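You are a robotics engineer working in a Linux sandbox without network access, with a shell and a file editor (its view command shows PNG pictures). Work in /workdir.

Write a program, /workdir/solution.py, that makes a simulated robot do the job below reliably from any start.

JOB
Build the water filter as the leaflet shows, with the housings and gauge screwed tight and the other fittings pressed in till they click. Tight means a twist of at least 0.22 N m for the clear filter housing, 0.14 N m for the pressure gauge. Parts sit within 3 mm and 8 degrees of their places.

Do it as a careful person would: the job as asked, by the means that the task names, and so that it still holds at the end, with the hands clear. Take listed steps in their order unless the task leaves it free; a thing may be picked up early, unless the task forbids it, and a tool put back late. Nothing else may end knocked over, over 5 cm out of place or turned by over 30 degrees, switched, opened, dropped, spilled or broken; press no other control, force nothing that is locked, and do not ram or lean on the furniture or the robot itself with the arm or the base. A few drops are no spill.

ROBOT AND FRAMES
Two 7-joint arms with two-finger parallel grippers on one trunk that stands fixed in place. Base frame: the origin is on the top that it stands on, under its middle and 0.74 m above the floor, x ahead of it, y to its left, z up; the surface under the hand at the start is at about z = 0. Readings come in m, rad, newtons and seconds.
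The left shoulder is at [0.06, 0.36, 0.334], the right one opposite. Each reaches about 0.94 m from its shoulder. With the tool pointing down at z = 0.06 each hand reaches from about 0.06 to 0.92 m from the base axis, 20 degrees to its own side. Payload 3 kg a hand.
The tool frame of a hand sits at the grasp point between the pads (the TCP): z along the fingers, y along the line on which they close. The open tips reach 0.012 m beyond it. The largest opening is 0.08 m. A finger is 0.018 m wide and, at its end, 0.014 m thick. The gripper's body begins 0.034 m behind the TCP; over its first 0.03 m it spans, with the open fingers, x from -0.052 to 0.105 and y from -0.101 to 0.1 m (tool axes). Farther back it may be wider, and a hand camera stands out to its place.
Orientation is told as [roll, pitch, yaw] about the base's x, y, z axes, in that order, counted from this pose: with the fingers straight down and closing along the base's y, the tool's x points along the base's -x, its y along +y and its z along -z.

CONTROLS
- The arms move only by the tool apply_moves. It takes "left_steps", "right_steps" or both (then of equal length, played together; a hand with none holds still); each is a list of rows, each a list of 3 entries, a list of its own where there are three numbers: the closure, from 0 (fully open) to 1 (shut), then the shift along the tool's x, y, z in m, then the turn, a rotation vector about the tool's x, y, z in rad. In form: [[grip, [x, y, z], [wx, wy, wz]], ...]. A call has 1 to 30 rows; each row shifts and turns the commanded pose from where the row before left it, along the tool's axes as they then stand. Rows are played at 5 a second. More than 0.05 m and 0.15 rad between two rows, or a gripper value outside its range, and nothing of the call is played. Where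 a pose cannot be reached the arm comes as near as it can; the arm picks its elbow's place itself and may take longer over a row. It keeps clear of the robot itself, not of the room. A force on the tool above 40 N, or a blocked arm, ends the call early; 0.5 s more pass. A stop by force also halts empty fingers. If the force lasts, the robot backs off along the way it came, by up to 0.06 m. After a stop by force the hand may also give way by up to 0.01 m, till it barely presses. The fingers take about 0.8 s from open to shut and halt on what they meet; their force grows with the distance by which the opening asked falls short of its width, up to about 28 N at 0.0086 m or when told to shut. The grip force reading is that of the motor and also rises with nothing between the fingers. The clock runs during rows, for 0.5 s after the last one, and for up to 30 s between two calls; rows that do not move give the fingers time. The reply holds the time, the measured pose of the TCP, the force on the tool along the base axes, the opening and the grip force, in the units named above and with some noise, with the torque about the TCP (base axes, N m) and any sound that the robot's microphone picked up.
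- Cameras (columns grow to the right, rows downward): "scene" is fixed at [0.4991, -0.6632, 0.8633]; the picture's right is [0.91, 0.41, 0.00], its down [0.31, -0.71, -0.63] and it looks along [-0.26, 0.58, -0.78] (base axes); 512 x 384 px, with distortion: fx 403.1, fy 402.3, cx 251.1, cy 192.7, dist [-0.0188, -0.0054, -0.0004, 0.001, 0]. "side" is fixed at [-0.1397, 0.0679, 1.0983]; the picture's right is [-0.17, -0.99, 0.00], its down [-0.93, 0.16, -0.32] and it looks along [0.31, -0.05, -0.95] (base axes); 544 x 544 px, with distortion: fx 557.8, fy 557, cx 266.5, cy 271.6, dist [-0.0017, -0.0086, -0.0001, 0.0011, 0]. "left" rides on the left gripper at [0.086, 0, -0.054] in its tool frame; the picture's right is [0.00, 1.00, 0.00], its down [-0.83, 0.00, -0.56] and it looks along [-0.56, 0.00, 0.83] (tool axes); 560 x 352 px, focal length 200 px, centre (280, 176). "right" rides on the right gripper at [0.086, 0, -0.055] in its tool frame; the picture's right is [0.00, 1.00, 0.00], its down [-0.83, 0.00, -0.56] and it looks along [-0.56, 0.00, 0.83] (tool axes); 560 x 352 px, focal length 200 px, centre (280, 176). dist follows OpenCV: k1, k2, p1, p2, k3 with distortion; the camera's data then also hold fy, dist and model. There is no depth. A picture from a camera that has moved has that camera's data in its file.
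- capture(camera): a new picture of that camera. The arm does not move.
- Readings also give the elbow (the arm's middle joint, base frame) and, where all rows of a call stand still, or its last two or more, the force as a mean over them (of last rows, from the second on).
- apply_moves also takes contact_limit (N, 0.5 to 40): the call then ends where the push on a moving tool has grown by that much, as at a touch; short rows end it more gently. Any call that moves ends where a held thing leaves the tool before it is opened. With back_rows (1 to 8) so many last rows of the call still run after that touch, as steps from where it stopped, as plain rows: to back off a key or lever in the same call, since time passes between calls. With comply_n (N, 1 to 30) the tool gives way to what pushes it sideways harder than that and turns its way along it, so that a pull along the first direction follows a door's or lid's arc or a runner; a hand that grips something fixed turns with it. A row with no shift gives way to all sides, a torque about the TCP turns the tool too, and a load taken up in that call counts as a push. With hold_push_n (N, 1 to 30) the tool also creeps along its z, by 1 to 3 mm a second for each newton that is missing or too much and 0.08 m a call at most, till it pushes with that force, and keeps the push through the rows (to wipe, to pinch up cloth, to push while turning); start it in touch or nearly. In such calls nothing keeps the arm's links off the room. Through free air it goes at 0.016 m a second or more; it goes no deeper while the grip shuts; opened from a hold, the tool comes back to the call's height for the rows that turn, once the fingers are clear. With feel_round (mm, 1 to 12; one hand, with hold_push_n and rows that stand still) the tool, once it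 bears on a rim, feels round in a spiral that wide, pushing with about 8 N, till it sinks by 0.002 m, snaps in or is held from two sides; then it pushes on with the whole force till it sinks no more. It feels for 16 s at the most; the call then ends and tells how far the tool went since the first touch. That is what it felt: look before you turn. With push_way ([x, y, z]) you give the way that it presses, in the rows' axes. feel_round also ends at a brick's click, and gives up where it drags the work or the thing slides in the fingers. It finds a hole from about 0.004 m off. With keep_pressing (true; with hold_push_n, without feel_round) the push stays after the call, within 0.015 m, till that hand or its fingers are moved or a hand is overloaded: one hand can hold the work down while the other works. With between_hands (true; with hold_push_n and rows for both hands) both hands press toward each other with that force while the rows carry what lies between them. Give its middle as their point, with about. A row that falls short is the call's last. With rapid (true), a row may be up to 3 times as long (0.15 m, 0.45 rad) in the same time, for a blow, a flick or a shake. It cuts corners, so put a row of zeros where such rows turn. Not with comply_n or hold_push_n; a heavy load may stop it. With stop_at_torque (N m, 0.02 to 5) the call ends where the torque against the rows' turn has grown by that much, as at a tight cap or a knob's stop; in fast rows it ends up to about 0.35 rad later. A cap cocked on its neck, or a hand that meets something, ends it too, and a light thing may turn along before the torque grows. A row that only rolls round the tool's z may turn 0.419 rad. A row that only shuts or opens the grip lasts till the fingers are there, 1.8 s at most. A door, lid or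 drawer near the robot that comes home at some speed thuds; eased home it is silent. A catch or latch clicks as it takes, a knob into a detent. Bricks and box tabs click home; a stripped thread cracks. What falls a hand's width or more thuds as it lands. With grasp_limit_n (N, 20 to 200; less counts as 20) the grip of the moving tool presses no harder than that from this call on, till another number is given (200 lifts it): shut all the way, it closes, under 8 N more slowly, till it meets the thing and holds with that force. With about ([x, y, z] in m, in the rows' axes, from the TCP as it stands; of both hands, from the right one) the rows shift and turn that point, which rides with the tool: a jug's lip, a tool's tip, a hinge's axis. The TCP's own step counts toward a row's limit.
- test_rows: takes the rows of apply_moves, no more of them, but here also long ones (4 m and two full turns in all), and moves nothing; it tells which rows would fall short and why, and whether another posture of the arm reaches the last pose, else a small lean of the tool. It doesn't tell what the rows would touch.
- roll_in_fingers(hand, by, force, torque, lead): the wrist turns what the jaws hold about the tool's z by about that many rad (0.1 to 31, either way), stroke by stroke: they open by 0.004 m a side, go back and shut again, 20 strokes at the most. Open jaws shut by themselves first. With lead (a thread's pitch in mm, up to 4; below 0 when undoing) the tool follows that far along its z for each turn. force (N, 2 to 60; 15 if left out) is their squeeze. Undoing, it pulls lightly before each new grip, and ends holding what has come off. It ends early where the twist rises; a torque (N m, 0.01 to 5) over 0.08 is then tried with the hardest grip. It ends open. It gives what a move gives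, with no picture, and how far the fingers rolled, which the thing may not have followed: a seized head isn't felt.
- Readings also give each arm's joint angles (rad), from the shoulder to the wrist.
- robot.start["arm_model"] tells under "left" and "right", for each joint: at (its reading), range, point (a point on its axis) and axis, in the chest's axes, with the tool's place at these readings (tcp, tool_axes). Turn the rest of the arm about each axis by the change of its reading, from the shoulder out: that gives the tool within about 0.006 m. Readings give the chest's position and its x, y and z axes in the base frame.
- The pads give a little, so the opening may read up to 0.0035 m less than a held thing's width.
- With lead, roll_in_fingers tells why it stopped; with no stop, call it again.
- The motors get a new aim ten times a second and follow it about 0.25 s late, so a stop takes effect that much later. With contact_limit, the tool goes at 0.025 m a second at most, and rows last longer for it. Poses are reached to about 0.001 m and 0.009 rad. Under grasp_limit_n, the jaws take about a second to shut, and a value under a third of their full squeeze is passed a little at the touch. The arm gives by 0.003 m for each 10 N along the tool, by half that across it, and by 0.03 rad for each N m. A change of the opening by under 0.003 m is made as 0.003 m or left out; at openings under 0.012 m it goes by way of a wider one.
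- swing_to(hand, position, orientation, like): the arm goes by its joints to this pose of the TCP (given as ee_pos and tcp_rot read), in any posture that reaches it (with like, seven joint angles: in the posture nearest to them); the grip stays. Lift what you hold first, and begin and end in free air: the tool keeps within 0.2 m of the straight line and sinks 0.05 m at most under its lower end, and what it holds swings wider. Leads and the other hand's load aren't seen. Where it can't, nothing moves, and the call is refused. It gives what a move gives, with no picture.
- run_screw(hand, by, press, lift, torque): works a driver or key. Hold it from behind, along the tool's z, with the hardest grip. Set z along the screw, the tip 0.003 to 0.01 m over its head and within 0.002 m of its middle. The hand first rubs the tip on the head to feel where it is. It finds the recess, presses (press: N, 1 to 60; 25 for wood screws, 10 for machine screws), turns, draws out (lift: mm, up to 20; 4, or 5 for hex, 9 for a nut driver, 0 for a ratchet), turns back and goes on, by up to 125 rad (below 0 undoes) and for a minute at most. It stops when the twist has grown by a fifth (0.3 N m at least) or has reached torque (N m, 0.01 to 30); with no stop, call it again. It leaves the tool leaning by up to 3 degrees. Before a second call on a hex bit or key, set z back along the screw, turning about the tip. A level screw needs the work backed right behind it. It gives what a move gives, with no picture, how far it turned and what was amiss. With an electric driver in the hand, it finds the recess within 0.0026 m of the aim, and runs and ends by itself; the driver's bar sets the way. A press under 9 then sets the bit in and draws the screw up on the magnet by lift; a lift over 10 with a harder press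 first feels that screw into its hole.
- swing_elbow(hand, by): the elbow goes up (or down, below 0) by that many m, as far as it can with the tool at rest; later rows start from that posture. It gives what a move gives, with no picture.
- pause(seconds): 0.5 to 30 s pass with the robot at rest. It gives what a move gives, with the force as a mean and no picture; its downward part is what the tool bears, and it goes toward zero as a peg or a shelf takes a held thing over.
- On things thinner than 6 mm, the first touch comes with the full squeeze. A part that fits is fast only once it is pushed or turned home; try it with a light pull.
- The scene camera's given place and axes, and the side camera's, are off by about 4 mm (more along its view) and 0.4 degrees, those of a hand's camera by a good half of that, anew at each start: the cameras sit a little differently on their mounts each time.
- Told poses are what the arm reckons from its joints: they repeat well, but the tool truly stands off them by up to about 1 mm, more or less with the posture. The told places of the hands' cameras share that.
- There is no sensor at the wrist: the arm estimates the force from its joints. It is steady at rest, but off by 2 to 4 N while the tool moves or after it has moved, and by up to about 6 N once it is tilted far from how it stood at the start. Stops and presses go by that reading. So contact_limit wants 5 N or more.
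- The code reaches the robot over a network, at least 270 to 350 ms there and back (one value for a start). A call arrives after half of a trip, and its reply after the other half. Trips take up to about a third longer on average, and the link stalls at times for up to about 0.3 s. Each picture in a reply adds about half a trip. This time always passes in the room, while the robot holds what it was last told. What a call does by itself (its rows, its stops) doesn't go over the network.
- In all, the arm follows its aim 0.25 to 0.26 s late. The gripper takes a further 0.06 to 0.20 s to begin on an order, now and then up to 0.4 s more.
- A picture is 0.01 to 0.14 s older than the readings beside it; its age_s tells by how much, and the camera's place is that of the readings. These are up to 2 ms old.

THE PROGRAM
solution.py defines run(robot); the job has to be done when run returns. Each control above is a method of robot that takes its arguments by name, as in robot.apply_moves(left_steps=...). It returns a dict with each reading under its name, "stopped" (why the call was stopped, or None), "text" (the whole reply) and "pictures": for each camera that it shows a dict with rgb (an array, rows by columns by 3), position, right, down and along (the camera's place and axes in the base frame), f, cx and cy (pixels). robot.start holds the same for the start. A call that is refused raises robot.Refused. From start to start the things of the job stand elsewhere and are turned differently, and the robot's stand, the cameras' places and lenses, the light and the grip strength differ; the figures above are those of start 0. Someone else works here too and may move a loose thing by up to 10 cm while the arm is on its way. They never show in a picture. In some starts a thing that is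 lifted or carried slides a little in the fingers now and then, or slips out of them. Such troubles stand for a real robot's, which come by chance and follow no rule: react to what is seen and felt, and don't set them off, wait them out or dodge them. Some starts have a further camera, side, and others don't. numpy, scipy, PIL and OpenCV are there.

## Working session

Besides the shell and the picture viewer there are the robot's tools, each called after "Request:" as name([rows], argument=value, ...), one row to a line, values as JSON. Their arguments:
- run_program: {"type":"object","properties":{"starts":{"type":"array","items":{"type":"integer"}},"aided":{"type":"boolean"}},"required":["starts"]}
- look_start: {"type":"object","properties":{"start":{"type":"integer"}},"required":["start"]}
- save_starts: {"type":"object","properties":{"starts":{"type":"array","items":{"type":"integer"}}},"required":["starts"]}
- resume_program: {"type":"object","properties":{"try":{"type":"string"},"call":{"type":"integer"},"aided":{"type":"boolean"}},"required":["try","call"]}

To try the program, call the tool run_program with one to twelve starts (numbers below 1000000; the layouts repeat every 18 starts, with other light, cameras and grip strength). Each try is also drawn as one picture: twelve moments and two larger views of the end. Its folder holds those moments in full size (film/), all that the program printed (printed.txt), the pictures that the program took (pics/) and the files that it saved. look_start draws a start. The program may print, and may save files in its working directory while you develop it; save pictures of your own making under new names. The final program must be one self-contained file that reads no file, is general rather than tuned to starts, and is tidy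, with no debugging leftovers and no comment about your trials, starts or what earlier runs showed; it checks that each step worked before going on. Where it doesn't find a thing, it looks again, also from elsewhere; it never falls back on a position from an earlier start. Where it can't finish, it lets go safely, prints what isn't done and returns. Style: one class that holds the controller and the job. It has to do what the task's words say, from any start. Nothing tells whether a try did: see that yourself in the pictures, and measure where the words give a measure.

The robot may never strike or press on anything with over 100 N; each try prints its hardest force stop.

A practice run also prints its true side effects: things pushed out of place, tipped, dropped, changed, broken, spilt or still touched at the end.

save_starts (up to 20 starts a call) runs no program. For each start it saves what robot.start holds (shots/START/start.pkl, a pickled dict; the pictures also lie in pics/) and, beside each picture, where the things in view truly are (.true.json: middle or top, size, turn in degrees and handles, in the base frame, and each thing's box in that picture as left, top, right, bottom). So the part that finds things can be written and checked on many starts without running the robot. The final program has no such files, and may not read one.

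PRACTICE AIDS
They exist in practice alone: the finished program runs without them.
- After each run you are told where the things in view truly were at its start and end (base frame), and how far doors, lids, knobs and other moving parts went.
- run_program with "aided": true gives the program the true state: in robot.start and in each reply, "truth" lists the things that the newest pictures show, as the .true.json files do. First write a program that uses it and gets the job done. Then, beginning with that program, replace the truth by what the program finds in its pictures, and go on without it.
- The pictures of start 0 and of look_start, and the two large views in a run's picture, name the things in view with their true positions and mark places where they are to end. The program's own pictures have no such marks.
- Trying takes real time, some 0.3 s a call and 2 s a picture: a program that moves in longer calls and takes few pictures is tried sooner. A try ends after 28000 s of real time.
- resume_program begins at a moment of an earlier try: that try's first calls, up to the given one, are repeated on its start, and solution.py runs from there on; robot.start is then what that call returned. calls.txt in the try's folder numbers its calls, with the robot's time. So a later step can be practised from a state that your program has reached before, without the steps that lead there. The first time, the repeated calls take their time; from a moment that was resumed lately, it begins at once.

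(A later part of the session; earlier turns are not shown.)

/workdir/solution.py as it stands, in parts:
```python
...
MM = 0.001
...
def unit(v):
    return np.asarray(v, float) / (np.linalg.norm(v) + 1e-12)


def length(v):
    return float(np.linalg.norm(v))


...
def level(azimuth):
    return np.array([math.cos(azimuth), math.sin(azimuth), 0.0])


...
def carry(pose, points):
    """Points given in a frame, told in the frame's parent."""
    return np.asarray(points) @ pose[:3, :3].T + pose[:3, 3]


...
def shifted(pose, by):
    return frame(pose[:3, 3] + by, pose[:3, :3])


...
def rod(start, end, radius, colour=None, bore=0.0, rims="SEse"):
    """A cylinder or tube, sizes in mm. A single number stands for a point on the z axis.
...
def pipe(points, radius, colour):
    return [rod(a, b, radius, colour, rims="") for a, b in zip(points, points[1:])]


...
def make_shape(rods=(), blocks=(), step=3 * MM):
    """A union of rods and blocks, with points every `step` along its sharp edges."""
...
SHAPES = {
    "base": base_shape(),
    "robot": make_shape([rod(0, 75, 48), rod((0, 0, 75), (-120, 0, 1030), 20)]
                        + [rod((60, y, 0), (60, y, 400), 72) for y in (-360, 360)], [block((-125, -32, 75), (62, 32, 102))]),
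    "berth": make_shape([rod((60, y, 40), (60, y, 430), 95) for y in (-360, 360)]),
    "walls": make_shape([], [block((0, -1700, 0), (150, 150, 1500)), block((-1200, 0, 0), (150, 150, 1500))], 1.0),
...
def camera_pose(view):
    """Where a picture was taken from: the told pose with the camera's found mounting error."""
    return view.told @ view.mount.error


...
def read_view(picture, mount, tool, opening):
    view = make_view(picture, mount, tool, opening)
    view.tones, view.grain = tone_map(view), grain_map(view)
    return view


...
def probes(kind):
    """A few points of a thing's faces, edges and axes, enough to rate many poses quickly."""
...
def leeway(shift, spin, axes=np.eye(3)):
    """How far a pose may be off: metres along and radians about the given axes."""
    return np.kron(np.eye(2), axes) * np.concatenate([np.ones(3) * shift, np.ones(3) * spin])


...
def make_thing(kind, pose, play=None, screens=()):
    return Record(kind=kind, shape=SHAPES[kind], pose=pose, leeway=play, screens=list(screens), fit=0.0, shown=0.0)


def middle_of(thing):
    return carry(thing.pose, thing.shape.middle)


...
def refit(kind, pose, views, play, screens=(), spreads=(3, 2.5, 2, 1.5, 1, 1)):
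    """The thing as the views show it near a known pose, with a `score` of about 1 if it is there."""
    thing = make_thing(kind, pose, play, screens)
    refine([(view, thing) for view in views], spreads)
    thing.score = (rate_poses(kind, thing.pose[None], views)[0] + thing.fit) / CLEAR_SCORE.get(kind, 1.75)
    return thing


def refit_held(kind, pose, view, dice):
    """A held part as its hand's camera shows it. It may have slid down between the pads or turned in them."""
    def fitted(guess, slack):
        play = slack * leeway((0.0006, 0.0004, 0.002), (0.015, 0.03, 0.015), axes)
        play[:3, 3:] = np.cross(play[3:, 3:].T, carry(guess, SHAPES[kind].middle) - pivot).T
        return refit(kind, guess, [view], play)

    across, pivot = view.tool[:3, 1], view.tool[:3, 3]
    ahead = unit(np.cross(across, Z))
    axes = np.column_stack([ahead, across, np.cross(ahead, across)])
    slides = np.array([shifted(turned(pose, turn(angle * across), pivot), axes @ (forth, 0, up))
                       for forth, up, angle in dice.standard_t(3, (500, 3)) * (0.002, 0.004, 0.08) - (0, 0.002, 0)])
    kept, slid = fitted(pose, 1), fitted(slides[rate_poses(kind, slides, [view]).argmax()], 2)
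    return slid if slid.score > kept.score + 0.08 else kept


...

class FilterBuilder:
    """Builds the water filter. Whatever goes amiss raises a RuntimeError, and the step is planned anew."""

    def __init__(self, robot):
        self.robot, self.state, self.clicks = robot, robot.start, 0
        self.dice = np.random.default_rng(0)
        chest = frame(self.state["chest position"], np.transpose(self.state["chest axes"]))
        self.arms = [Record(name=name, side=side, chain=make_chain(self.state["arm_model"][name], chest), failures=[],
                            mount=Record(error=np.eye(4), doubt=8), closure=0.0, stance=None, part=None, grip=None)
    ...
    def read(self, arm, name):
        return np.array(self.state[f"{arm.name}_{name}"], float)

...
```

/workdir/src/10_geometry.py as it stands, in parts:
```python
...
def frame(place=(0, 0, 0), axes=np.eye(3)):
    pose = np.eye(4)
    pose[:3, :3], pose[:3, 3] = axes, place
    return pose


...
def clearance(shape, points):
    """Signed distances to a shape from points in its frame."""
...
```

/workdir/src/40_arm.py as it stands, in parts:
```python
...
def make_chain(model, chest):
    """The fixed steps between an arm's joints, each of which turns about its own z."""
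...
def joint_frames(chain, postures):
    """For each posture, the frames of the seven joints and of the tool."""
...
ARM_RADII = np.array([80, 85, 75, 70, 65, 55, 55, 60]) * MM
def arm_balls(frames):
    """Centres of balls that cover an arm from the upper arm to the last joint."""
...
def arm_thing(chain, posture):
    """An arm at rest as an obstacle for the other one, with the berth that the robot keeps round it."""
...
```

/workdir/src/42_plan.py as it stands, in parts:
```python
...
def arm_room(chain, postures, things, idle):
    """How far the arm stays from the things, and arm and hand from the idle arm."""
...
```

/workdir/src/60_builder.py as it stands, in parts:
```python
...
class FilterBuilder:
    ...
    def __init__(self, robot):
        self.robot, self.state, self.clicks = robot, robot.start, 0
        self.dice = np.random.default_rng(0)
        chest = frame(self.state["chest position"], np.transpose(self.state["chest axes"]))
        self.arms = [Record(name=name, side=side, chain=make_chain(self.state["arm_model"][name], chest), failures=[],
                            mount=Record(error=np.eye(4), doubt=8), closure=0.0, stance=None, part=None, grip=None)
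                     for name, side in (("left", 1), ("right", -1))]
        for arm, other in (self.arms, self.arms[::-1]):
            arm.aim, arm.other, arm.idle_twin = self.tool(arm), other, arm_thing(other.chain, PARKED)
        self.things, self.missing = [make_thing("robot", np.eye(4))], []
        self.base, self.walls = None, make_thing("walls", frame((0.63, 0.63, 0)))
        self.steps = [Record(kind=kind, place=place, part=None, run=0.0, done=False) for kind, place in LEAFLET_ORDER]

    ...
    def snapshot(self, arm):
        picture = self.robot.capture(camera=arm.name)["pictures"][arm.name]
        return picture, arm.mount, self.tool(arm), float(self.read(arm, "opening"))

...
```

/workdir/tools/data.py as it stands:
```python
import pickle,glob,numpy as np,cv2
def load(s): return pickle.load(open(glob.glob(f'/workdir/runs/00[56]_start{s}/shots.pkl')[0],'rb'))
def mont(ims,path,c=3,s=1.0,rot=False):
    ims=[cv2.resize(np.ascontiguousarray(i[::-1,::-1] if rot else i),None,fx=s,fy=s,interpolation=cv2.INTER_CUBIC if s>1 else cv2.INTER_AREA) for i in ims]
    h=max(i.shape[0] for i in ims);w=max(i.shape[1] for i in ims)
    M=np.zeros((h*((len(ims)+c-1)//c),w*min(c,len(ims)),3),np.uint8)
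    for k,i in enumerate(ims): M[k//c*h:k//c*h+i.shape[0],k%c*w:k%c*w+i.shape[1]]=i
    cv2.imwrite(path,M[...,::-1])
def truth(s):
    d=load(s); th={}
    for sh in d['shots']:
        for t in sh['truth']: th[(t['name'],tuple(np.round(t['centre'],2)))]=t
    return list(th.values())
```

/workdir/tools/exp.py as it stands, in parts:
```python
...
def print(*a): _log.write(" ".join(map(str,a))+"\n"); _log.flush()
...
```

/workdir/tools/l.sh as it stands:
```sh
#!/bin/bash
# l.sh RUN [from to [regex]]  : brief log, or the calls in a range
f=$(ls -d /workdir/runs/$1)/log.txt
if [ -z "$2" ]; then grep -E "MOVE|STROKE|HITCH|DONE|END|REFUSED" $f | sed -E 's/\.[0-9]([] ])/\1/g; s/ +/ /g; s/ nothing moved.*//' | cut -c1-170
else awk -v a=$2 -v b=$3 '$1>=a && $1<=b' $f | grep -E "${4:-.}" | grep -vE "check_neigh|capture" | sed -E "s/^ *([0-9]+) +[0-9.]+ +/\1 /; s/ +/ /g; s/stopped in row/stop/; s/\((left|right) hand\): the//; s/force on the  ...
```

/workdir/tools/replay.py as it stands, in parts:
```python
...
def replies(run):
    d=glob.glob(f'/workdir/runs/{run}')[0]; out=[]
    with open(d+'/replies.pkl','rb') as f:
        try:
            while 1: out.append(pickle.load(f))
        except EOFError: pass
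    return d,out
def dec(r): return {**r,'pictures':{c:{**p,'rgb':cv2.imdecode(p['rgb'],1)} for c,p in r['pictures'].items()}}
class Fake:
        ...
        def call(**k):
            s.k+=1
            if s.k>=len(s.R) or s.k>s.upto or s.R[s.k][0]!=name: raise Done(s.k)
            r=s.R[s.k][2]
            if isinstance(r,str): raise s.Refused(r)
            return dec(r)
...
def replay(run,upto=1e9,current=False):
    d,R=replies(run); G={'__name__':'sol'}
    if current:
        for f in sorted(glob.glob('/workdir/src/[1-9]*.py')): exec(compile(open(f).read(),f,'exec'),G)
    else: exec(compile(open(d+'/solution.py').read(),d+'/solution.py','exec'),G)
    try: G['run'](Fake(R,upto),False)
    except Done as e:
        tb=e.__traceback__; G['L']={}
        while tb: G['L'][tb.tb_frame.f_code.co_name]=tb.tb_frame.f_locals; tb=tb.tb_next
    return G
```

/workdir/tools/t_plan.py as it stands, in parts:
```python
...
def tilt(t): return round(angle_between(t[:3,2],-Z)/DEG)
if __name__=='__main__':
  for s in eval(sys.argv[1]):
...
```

```bash
cd /workdir && tools/l.sh 013_start7 191 250 | cut -c1-160; tools/l.sh 013_start7 270 274 | cut -c1-160; tools/l.sh 013_start7 305 314 | cut -c1-180
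```

```text
191 . l 1 [386.4 4.7 251.1] e[-0.3 -0.2 0.0] [0.0 -2.0 0.9] F [0.3, 1.0, 0.6] Mz 0.36 op 31.0 
192 prior housing [386.4 4.5 198.8] err[-0.6 0.5 -0.2] tilt 0.1/1
192 fit fitted housing s0.70 f0.62 d[0.0 0.2 0.1] [386.5 4.7 198.8] err[-0.5 0.7 -0.2] tilt 0.3/1
192 fit fitted housing s0.59 f0.43 d[-0.2 -0.7 0.2] [386.2 7.9 205.0] err[-0.8 3.9 6.0] tilt 1.3/1
192 fit track base s0.78 f0.73 d[-0.0 -0.2 0.1] [360.5 -80.8 28.1] err[-0.5 1.2 -0.9] tilt 0.0/0 yaw -91.5/-91.0
193 . l 1 [387.0 4.9 243.6] e[0.1 0.2 0.5] [-1.0 -1.0 -6.5] F [0.3, 0.3, 0.2] Mz -0.03 op 31.0 
194 . l 23 {contact_limit: 8} [387.1 4.7 153.7] e[0.2 -0.0 0.3] [1.5 -0.5 1.7] F [1.0, -0.5, 0.1] Mz 0.13 op 31.0 
195 . l 1 [387.1 4.7 153.7] e[0.1 -0.0 0.1] [0.7 -0.3 0.9] F [-0.5, 0.2, 1.5] Mz 0.13 op 49.0 
196 . l 3 [386.9 4.7 193.8] e[-0.2 0.0 0.2] [-0.6 -0.1 0.4] F [-0.3, 0.4, -1.3] Mz 0.04 op 49.0 
197 fit put housing s0.83 f0.61 d[0.2 0.4 -0.0] [386.9 4.9 101.1] err[-0.1 0.9 -0.9] tilt 0.6/0
197 STROKE housing left [386.8 4.5 148.5] tilt15 op41 c4.1 sweep285
197 way c3.1 [194, 216]
198 . l swing [386.9 4.7 216.1] e[-0.1 0.0 22.4] [92.2 355.2 2591.6] F [-1.1, -0.5, 0.2] Mz -0.01 op 49.0 dq0.07
199 . l 1 [387.0 4.7 216.0] e[0.2 0.1 -0.0] [-1.4 -0.3 -0.8] F [-1.0, -0.4, 0.3] Mz 0.04 op 40.9 
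200 fit track base s0.83 f0.71 d[0.5 -0.1 0.1] [361.0 -80.9 28.1] err[0.0 0.1 -0.9] tilt 0.0/0 yaw -91.3/-91.0
200 fit approach housing s0.92 f0.62 d[0.2 -0.6 0.1] [387.2 3.9 101.2] err[0.2 -0.1 -0.8] tilt 0.4/0
201 . l 1 [387.2 4.8 182.4] e[0.2 0.3 -0.3] [0.6 2.1 2.7] F [0.2, 0.2, 1.2] Mz 0.26 op 40.9 
202 fit track base s0.85 f0.78 d[0.0 0.2 0.1] [361.1 -80.7 28.1] err[0.1 0.3 -0.9] tilt 0.0/0 yaw -91.3/-91.0
202 fit approach housing s0.89 f0.61 d[0.3 -0.8 0.2] [387.3 4.0 101.3] err[0.3 -0.0 -0.7] tilt 0.5/0
203 . l 1 [387.2 4.2 179.3] e[0.2 -0.5 -0.2] [-0.1 0.4 4.6] F [0.8, 0.6, 1.8] Mz 0.14 op 40.9 
204 . l 6 {contact_limit: 8} [386.6 5.2 155.9] e[-0.5 0.4 -0.1] [0.8 1.7 -4.1] F [0.0, 1.0, 2.5] Mz 0.18 op 40.9 
205 . l 1 [387.4 5.0 156.3] e[0.6 0.0 0.4] [-0.5 -0.8 -2.5] F [1.8, -0.2, 1.9] Mz 0.22 op 30.7 
206 . l 1 [387.5 4.9 156.3] e[0.1 -0.2 1.0] [0.8 1.5 0.2] F [-0.6, 1.2, 4.8] Mz 0.22 op 30.7 
207 . l 30 {stop_at_torque: 0.8} [386.2 4.1 154.7] e[-0.4 -0.7 0.5] [-0.7 0.3 -4.2] F [0.8, 0.2, 3.3] Mz 0.17 op 30.7 
208 . l 7 {stop_at_torque: 0.8} [386.8 4.7 154.4] e[-0.1 -0.5 0.5] [-0.2 0.5 -2.3] F [0.7, -4.0, 2.3] Mz 0.43 op 30.7 
209 . l 2 [386.9 4.7 154.4] e[0.0 -0.2 0.3] [-0.1 0.2 -2.1] F [0.7, -3.7, 2.6] Mz 0.41 op 30.7 
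210 . l 1 [386.4 5.8 152.9] e[-0.5 1.0 -1.4] [-0.0 0.1 6.9] F [0.0, -1.6, -0.1] Mz 0.28 op 40.9 
211 . l 30 [388.0 4.8 154.1] e[0.2 0.1 0.2] [1.1 -0.4 2.7] F [-0.1, 0.0, -0.4] Mz 0.01 op 40.9 
212 . l 7 [387.8 5.7 153.4] e[0.3 0.4 -0.6] [-1.2 2.9 2.9] F [0.0, 1.1, -0.4] Mz -0.01 op 40.9 
213 . l 1 [387.5 4.8 153.3] e[-0.2 -0.7 -0.4] [-0.1 2.3 -1.8] F [-1.2, 2.3, -0.4] Mz 0.01 op 31.0 
214 . l 1 [387.5 4.8 153.3] e[-0.0 -0.0 1.0] [-0.5 -1.6 0.8] F [-1.3, 2.4, 2.0] Mz 0.0 op 31.0 
215 . l 30 {stop_at_torque: 0.8} [386.4 4.0 151.6] e[-0.3 -1.0 0.3] [-1.0 0.2 -2.1] F [-0.3, -2.3, 3.0] Mz 0.12 op 31.0 
216 . l 7 {stop_at_torque: 0.8} [386.5 4.7 151.3] e[-0.6 -0.5 0.4] [-1.4 -3.2 -3.9] F [1.8, -3.6, 3.2] Mz 0.17 op 31.0 
217 . l 2 [386.5 4.7 151.3] e[-0.3 -0.2 0.2] [-1.4 -2.3 -2.0] F [1.6, -3.6, 3.3] Mz 0.22 op 31.0 
218 . l 1 [386.4 4.7 151.1] e[-0.2 -0.1 -0.1] [-0.0 -0.5 -3.0] F [1.3, -0.2, -0.3] Mz 0.17 op 40.9 
219 . l 30 [388.1 6.7 151.6] e[0.7 1.6 -0.2] [3.1 2.8 4.7] F [-0.4, 1.0, 1.2] Mz 0.14 op 40.9 
220 . l 7 [387.3 5.7 151.9] e[0.3 0.4 -0.1] [4.0 -0.9 4.7] F [-0.6, 0.1, 0.5] Mz 0.17 op 40.9 
221 . l 1 [387.6 5.5 151.8] e[0.5 0.0 -0.2] [1.0 -2.1 -0.1] F [1.1, -0.6, 0.2] Mz 0.11 op 31.0 
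222 . l 1 [387.7 5.5 151.8] e[0.1 0.0 1.0] [1.1 2.0 -0.8] F [-0.4, 0.3, 3.0] Mz 0.11 op 31.0 
223 . l 30 {stop_at_torque: 0.8} [385.5 4.0 150.4] e[-0.5 -0.7 0.6] [-0.4 0.1 0.6] F [-0.2, 1.8, 4.9] Mz 0.3 op 31.0 
224 . l 7 {stop_at_torque: 0.8} [386.0 5.3 149.9] e[-0.4 -0.2 0.5] [-2.3 -1.1 0.8] F [-3.1, -0.8, 7.0] Mz 0.23 op 31.0 
225 . l 2 [386.0 5.3 149.9] e[-0.4 -0.2 0.5] [-2.3 -1.1 -1.2] F [-2.3, -0.9, 6.8] Mz 0.18 op 31.0 
226 . l 1 [385.8 5.3 149.7] e[-0.6 -0.2 0.3] [-2.3 -1.1 0.8] F [0.3, -0.3, -0.2] Mz 0.23 op 40.9 
227 . l 30 [388.1 4.8 150.8] e[-0.0 -0.2 0.9] [-2.5 -4.3 1.0] F [-4.0, -0.1, 5.5] Mz -0.05 op 41.2 
228 . l 7 [387.6 5.7 151.1] e[0.1 -0.1 1.0] [-5.3 -0.7 -3.0] F [-1.5, -1.4, 5.5] Mz 0.0 op 40.9 
229 . l 1 [387.9 6.2 151.3] e[0.3 0.5 0.7] [5.7 -1.8 4.7] F [0.1, -0.5, 5.5] Mz 0.08 op 30.7 
230 . l 1 [388.0 6.1 151.3] e[0.2 -0.1 1.0] [-0.0 0.1 0.4] F [-1.6, 1.5, 8.2] Mz 0.1 op 30.7 
231 . l 23 {stop_at_torque: 0.8} [386.2 2.5 150.1] e[-0.2 -0.7 1.0] [-0.2 -0.1 2.6] F [0.5, 1.9, 7.6] Mz 0.38 op 30.7 
232 . l 20 {stop_at_torque: 0.5} [385.0 4.1 149.6] e[-0.3 -0.6 0.9] [-0.8 1.4 -2.2] F [1.0, -1.2, 7.6] Mz 0.27 op 30.7 
233 . l 2 [385.0 4.1 149.6] e[-0.3 -0.6 0.9] [-0.8 1.4 -2.2] F [1.2, -1.2, 7.4] Mz 0.26 op 30.7 
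234 . l 1 [384.9 4.1 149.6] e[-0.4 -0.6 0.9] [-0.8 1.4 -4.2] F [1.5, 0.2, -0.7] Mz 0.26 op 40.9 
235 . l 30 [388.2 5.9 150.8] e[0.2 -0.5 2.2] [-3.3 0.9 1.7] F [-3.8, -0.8, 11.5] Mz 0.24 op 41.2 
236 . l 1 [387.9 6.0 150.8] e[0.2 -0.5 2.3] [0.4 -6.2 -0.8] F [-3.3, -0.5, 12.1] Mz 0.09 op 41.2 
237 . l 1 [388.2 6.2 151.0] e[0.5 -0.3 2.5] [-3.1 -4.2 -0.8] F [-3.4, 1.1, 12.7] Mz 0.11 op 30.7 
238 . l 1 [388.2 6.2 151.0] e[0.0 -0.0 1.0] [0.4 -0.1 -0.2] F [-2.9, 2.3, 9.9] Mz 0.09 op 30.7 
239 . l 5 {stop_at_torque: 0.5} [389.0 5.9 150.9] e[0.4 0.1 0.9] [0.5 -0.6 6.1] F [-3.8, 2.6, 10.6] Mz 0.03 op 30.7 
240 . l 2 [389.0 5.9 150.9] e[0.4 0.1 0.9] [0.5 -0.6 6.1] F [-4.0, 2.8, 10.8] Mz 0.01 op 30.7 
241 . l 1 [389.0 5.8 151.0] e[0.4 0.0 1.0] [1.9 -2.1 6.1] F [0.2, -0.9, 0.9] Mz 0.07 op 40.9 
242 . l 3 [388.9 6.6 150.9] e[0.5 0.4 2.4] [-2.9 1.0 -3.9] F [-3.5, 2.0, 14.3] Mz -0.01 op 40.9 
243 . l 1 [388.7 6.9 151.1] e[0.3 0.7 2.6] [-0.6 0.8 -4.1] F [-4.0, 1.9, 14.6] Mz -0.04 op 31.0 
244 . l 1 [388.7 7.0 151.1] e[0.0 0.1 1.0] [0.3 0.4 -0.0] F [-2.3, 0.7, 9.3] Mz -0.05 op 31.0 
245 . l 5 {stop_at_torque: 0.5} [389.4 6.3 151.0] e[0.2 -0.0 1.0] [0.4 -0.1 2.3] F [-4.1, 2.0, 9.8] Mz 0.14 op 31.0 
246 . l 2 [389.4 6.3 151.0] e[0.2 -0.0 1.0] [0.4 -0.1 2.3] F [-4.1, 1.9, 10.0] Mz 0.13 op 31.0 
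247 . l 1 [389.4 6.3 151.1] e[0.2 -0.0 1.1] [0.4 -0.1 2.3] F [-0.8, -0.6, 0.0] Mz 0.17 op 40.9 
248 . l 3 [389.0 7.0 150.9] e[0.2 0.1 2.3] [-4.1 -0.7 -7.4] F [-4.9, 1.1, 14.4] Mz 0.13 op 41.2 
249 . l 1 [389.0 7.6 151.2] e[0.2 0.7 2.6] [-0.8 3.0 -8.7] F [-5.4, 2.3, 15.6] Mz 0.16 op 31.0 
250 . l 1 [389.0 7.7 151.2] e[0.1 0.1 1.0] [-0.8 1.0 0.1] F [-4.3, 0.6, 12.0] Mz 0.17 op 31.0 
270 . l 2 [391.8 8.2 150.7] e[0.2 0.0 0.9] [-1.0 1.8 -1.7] F [-5.4, 2.9, 14.9] Mz 0.24 op 31.0 
271 . l 1 [391.7 8.2 150.8] e[0.1 0.0 1.0] [-1.0 1.8 -1.7] F [-0.7, -0.4, 0.3] Mz 0.1 op 40.9 
272 . l 3 [390.9 9.6 150.6] e[0.5 0.2 2.1] [-0.0 -0.0 -4.0] F [-5.7, 2.8, 19.4] Mz 0.13 op 41.2 
273 . l 1 [390.6 10.0 151.0] e[0.2 0.6 2.5] [1.7 -1.0 -4.0] F [-1.4, -0.7, 0.5] Mz 0.12 op 31.0 ! stop 1   at 40 N 
273 HITCH RuntimeError the arm did not get through 
273 STROKE housing right [387.0 4.7 148.5] tilt15 op41 c4.2 sweep285
273 way c2.8 [211, 462]
274 . l 2 [390.6 10.8 210.7] e[0.0 0.8 -0.3] [-1.0 -1.7 0.5] F [-0.5, 0.6, -0.7] Mz 0.04 op 0.0 
305 . r 2 [391.3 7.0 151.0] e[-0.1 -0.2 1.2] [-0.3 -0.3 0.4] F [-1.4, -5.5, 10.6] Mz -0.01 op 31.0 
306 . r 1 [391.2 7.0 151.0] e[-0.2 -0.2 1.2] [-0.3 -0.3 0.4] F [-0.1, 0.9, 0.1] Mz -0.07 op 41.2 
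307 . r 3 [391.7 9.7 150.7] e[1.5 1.8 2.3] [4.5 -2.6 -4.5] F [-0.4, -2.0, 13.8] Mz -0.08 op 40.6 
308 . r 1 [392.3 9.5 151.1] e[2.1 1.6 2.7] [3.8 -1.9 -6.5] F [-1.0, -0.1, 0.4] Mz -0.13 op 31.0 ! stop 1   at 40 N 
308 HITCH RuntimeError the arm did not get through 
308 STROKE housing left [388.0 3.7 149.4] tilt30 op41 c4.6 sweep315
308 way c4.2 [211, 461]
309 . r 2 [392.8 10.7 212.5] e[0.5 1.2 1.4] [3.5 2.0 5.1] F [0.7, -0.8, -17.6] Mz 0.03 op 31.0 
310 . r swing [495.5 -379.9 428.5] e[103.2 -389.4 217.4] [-425.5 -274.8 2852.7] F [0.3, -0.7, -0.2] Mz -0.04 op 0.0 dq0.64 ! heard: thud, thud, thud stopped  held thing left the to
310 HITCH RuntimeError the arm did not get through 
310 STROKE housing left [388.0 3.7 149.4] tilt30 op41 c4.6 sweep315
310 way c0.8 [428, 461]
311 . r swing [446.4 -457.7 461.2] e[-49.1 -77.8 32.7] [25.9 -69.9 -764.0] F [1.0, 0.5, 0.1] Mz -0.04 op 0.0 dq0.01
311 way c3.4 [462, 209]
312 . l swing [388.0 3.2 209.2] e[-58.2 -455.1 -252.7] [-639.7 373.8 1524.1] F [0.5, -0.2, 0.5] Mz -0.04 op 0.0 dq0.06
313 . l 1 [388.3 3.4 209.3] e[0.3 -0.0 0.0] [0.3 -1.7 1.7] F [0.6, -0.1, 0.6] Mz -0.04 op 40.9 
314 fit track base s0.09 f0.10 d[-0.1 -0.2 -0.0] [361.7 -81.9 28.0] err[-50.3 312.1 -19.0] tilt 0.0/11 yaw -91.4/35.0
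314 HITCH RuntimeError the base is not where it was 
314 way c0.8 [209, 222]
```

```bash
cd /workdir && ls runs/013_start1/pics | sed -n '30,44p' | tr '\n' ' '; cat > tools/pics.py <<'EOF'
"""pics.py RUN call[:x0,y0,x1,y1] ... : montage of a run's pictures by my call numbers"""
import sys; from replay import *; from data import mont
d,R=replies(sys.argv[1]); ims=[]
for a in sys.argv[2:]:
    n,_,box=a.partition(':'); im=list(dec(R[int(n)][2])['pictures'].values())[0]['rgb']
    if box: x0,y0,x1,y1=map(int,box.split(',')); im=im[y0:y1,x0:x1]
    im=np.clip(im*(245/np.percentile(im,99.5)),0,255).astype(np.uint8); k=560/im.shape[1]
    ims.append(cv2.putText(cv2.resize(im,None,fx=k,fy=k,interpolation=cv2.INTER_CUBIC),n,(4,16),0,.6,(255,0,255),2))
mont(ims,'/tmp/p.png',2 if len(ims)<5 else 3)
EOF
cd tools; python pics.py 013_start1 44:140,40,420,260 49:140,40,420,260 63:140,40,420,260 65:140,40,420,260
```

```text
032_right.png 035_right.json 035_right.png 042_right.json 042_right.png 044_right.json 044_right.png 053_right.json 053_right.png 055_right.json 055_right.png 061_right.json 061_right.png 068_left.json 068_left.png 
```

View /tmp/p.png

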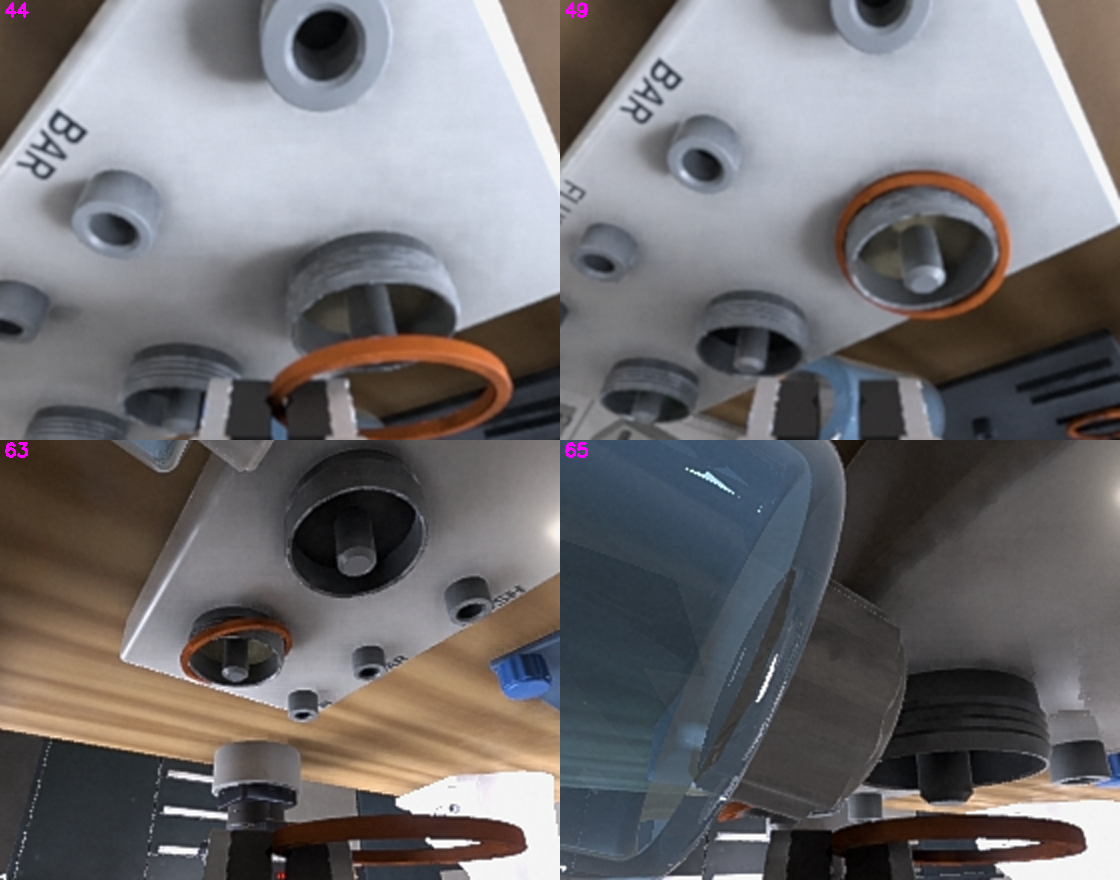

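```bash
cd /workdir/tools && cat > /tmp/a.py <<'EOF'
from replay import *
from lib import *
np.set_printoptions(suppress=True,precision=2,linewidth=200)
for run,ns in (('013_start7',(86,87,95,96,106,108,109,310)),('013_start1',(29,31,67))):
    d,R=replies(run); st=R[0][2]; chest=frame(st['chest position'],np.transpose(st['chest axes'])); C={h:make_chain(st['arm_model'][h],chest) for h in ('left','right')}
    for n in ns:
        r=R[n][2]
        if isinstance(r,str): print(n,r,np.array(R[n][1]['like'])); continue
        q=np.array(r['right_joint angles']); ql=np.array(r['left_joint angles'])
        F=joint_frames(C['right'],q); B=arm_balls(F)[0]; idle=arm_thing(C['left'],ql)
        print(n,q,'room',(clearance(idle.shape,B)-ARM_RADII).round(3)*1000,arm_room(C['right'],q,[],idle)*1000,[l for l in r['text'].split('\n') if 'reach' in l or 'stopped' in l])
EOF
cp /tmp/a.py _a.py; OMP_NUM_THREADS=1 python _a.py
```

```text
86 [ 1.27  0.08  0.07  1.59 -0.01  1.47  1.34] room [508. 430. 333. 226. 106.  85. 148.  34.] [33.75] []
87 [ 1.25  0.11  0.09  1.92 -0.01  1.11  1.35] room [500. 422. 309. 212. 124. 104. 156.  59.] [45.] ['right hand out of reach, approached as far as the arm can: row 4 (row 4: the arm would meet the other arm; short by 0.011 m and 0.0 rad)']
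95 it found no way there; nothing moved [ 0.76  0.95  0.77  1.42 -0.83  1.26 -1.06]
96 [ 0.56  1.21  1.19  1.4  -1.21  1.49 -1.  ] room [428. 358. 230. 124.  56.  31.  19.   8.] [7.57] []
106 [ 0.52  1.29  1.33  1.38 -1.32  1.62 -0.94] room [433. 361. 233. 123.  47.  38.  -0.  13.] [-0.1] []
108 [ 0.52  1.29  1.33  1.37 -1.32  1.61 -0.94] room [433. 360. 233. 123.  47.  37.  -0.  12.] [-0.05] ['right hand out of reach, approached as far as the arm can: row 1 (row 1: the arm would meet the other arm; short by 0.01 m and 0.017 rad)']
109 [ 0.52 -0.29 -0.01  2.5   0.2   1.14  0.67] room [555. 528. 501. 480. 428. 373. 503. 407.] [45.] []
310 [-0.04 -0.43 -0.02  2.29  0.02  1.22 -0.57] room [499. 510. 560. 599. 617. 559. 696. 641.] [45.] ['stopped (right hand): the held thing left the tool; the commanded pose is now the measured one']
29 [ 0.28 -0.47 -0.42  2.73 -0.65  0.97 -1.09] room [541. 561. 616. 645. 651. 599. 724. 637.] [45.] []
31 [ 1.06  0.71  0.21  1.61 -0.09  0.59 -0.29] room [383. 327. 232. 149.  80.  33.  91.  30.] [30.19] []
67 [-0.24 -0.6  -0.01  2.35 -0.01  1.25  0.  ] room [509. 488. 491. 510. 556. 503. 629. 596.] [45.] ["stopped in row 2 (left hand): the force on the tool changed by as much as was asked; the commanded pose now lies on the row's line, as far along as the tool got"]
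```

```bash
cd /workdir/tools && cat > fits.py <<'EOF'
"""fits.py RUN...: replays runs with their own program and stores every refit call (for offline tuning)"""
import sys,os
from replay import *
def extract(run):
    d,R=replies(run); G={'__name__':'sol'}; exec(compile(open(d+'/solution.py').read(),d+'/solution.py','exec'),G); D=G['_D']; out=[]
    look=G['FilterBuilder'].look
    def look2(b,arm): v=look(b,arm); v.call=D.calls; return v
    G['FilterBuilder'].look=look2
    def hook(name):
        f=G[name]
        def g(kind,pose,views,*a,**k):
            who=sys._getframe(1).f_code.co_name; V=views if isinstance(views,list) else [views]
            if who!='fitted' and hasattr(V[0],'call'): out.append(dict(who=who,kind=kind,pose=pose,views=[(v.call,v.mount.error,v.tool,v.opening) for v in V],screens=[(t.kind,t.pose) for t in a[1]] if len(a)>1 and isinstance(a[1],list) else [],truth=D.truth,run=run))
            return f(kind,pose,views,*a,**k)
        G[name]=g
    hook('refit'); hook('refit_held')
    try: G['run'](Fake(R),False)
    except Done as e: print('diverged at',e,'of',len(R))
    pickle.dump(out,open(d+'/fits.pkl','wb'))
_R={}
def cases(runs,**want):
    from lib import read_view,Record,make_thing,SHAPES,carry,length
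    for run in runs:
      for d in sorted(glob.glob(f'/workdir/runs/{run}')):
        name=os.path.basename(d)
        if not os.path.exists(d+'/fits.pkl'): extract(name)
        R=replies(name)[1]
        for c in pickle.load(open(d+'/fits.pkl','rb')):
            if all(c[k] in (v if isinstance(v,(tuple,list)) else [v]) for k,v in want.items()):
                c=Record(**c); V=[]
                for n,err,tool,op in c.views:
                    p=list(dec(R[n][2])['pictures'].values())[0]; v=read_view(p,Record(error=err,doubt=3),tool,op); v.raw=p['rgb']; v.call=n; V.append(v)
                c.views=V; c.screens=[make_thing(*s) for s in c.screens]; mid=carry(c.pose,SHAPES[c.kind].middle)
                c.true=min([t for t in c.truth if c.kind in t['name']],key=lambda t:length(t['centre']-mid),default=None); c.call=V[-1].call
                yield c
if __name__=='__main__':
    for r in sys.argv[1:]: extract(r)
EOF
cat > _a.py <<'EOF'
from fits import *
import lib
from lib import *
np.set_printoptions(suppress=True,precision=1,linewidth=200)
C=[c for c in cases(['013*'],kind='ring') if c.true and c.true['tilt']<10]
def torus(R,r,n=20): return make_shape(pipe([R*level(a)+2*Z for a in np.linspace(0,2*math.pi,n+1)],r,'orange'),step=6*MM)
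for name,sh in (('old',SHAPES['ring']),('tube',make_shape([rod(.5,3.5,28.2,'orange',bore=24.8)],step=5*MM)),('t26.5 2',torus(26.5,2)),('t26.8 2',torus(26.8,2)),('t26.5 2.2',torus(26.5,2.2)),('t26.8 1.8',torus(26.8,1.8)),('t26.2 2',torus(26.2,2))):
    SHAPES['ring']=sh; probes.cache_clear(); line=name.ljust(10)
    for who in ('approach','check_neighbours','line_up','put'):
        E=[]
        for c in C:
            if c.who!=who: continue
            t=refit('ring',shifted(c.pose,c.true['centre']-carry(c.pose,sh.middle)),c.views,leeway(.003,.05),c.screens)
            e=(middle_of(t)-c.true['centre'])*1000; ray=unit(middle_of(t)-camera_pose(c.views[-1])[:3,3])
            E.append([e@ray,e[2],length(e),t.fit*100,t.score*100])
        line+=f' | {len(E)} {np.mean(E,0)}'
    print(line)
EOF
OMP_NUM_THREADS=1 python _a.py
```

```text
Not done: ring, cream, black, green, housing, housing, housing, elbow, gauge, stopper, knob, spout (there is no way to get the ring to its place).
Not done: housing, housing, housing, elbow, gauge, stopper, knob, spout (the base is nowhere to be seen).
old        | 14 [ -1.7   1.5   2.2  87.1 128. ] | 3 [ -0.5   0.7   0.8  76.  113.5] | 12 [-0.4  0.3  0.8 67.7 94.8] | 2 [ -0.6   0.4   0.9  85.7 107.3]
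tube       | 14 [ -1.8   1.4   2.2  87.1 127.2] | 3 [ -0.6   0.6   0.8  72.5 109.2] | 12 [ -0.6   0.4   0.9  76.  102.5] | 2 [ -0.7   0.4   1.   84.  104.3]
t26.5 2    | 14 [ -1.6   1.3   1.9  77.5 119.8] | 3 [ -0.5   0.7   0.8  79.3 114.2] | 12 [ -0.4   0.2   0.8  72.3 106.4] | 2 [ -0.7   0.6   0.8  83.4 104.3]
t26.8 2    | 14 [ -1.2   1.    1.7  85.1 127.2] | 3 [ -0.4   0.9   1.   81.6 115.1] | 12 [ -0.4   0.2   0.8  75.9 111.9] | 2 [ -0.8   0.8   0.9  86.8 107.1]
t26.5 2.2  | 14 [ -1.3   1.    1.7  73.9 115.9] | 3 [ -0.6   0.8   0.9  78.  112.1] | 12 [ -0.5   0.2   1.   76.5 111.1] | 2 [ -0.6   0.5   0.7  89.1 108.2]
t26.8 1.8  | 14 [ -1.5   1.3   2.   86.5 128.3] | 3 [ -0.3   0.8   1.   79.6 115.7] | 12 [ -0.2  -0.    0.6  68.3 103.1] | 2 [ -0.6   0.4   0.8  86.5 108.1]
t26.2 2    | 14 [ -1.    0.7   1.2  60.8 102.3] | 3 [ -0.5   0.6   0.7  75.2 111.5] | 12 [ -0.4   0.2   0.8  68.  100.5] | 2 [-0.4  0.1  0.8 74.9 97.6]
```

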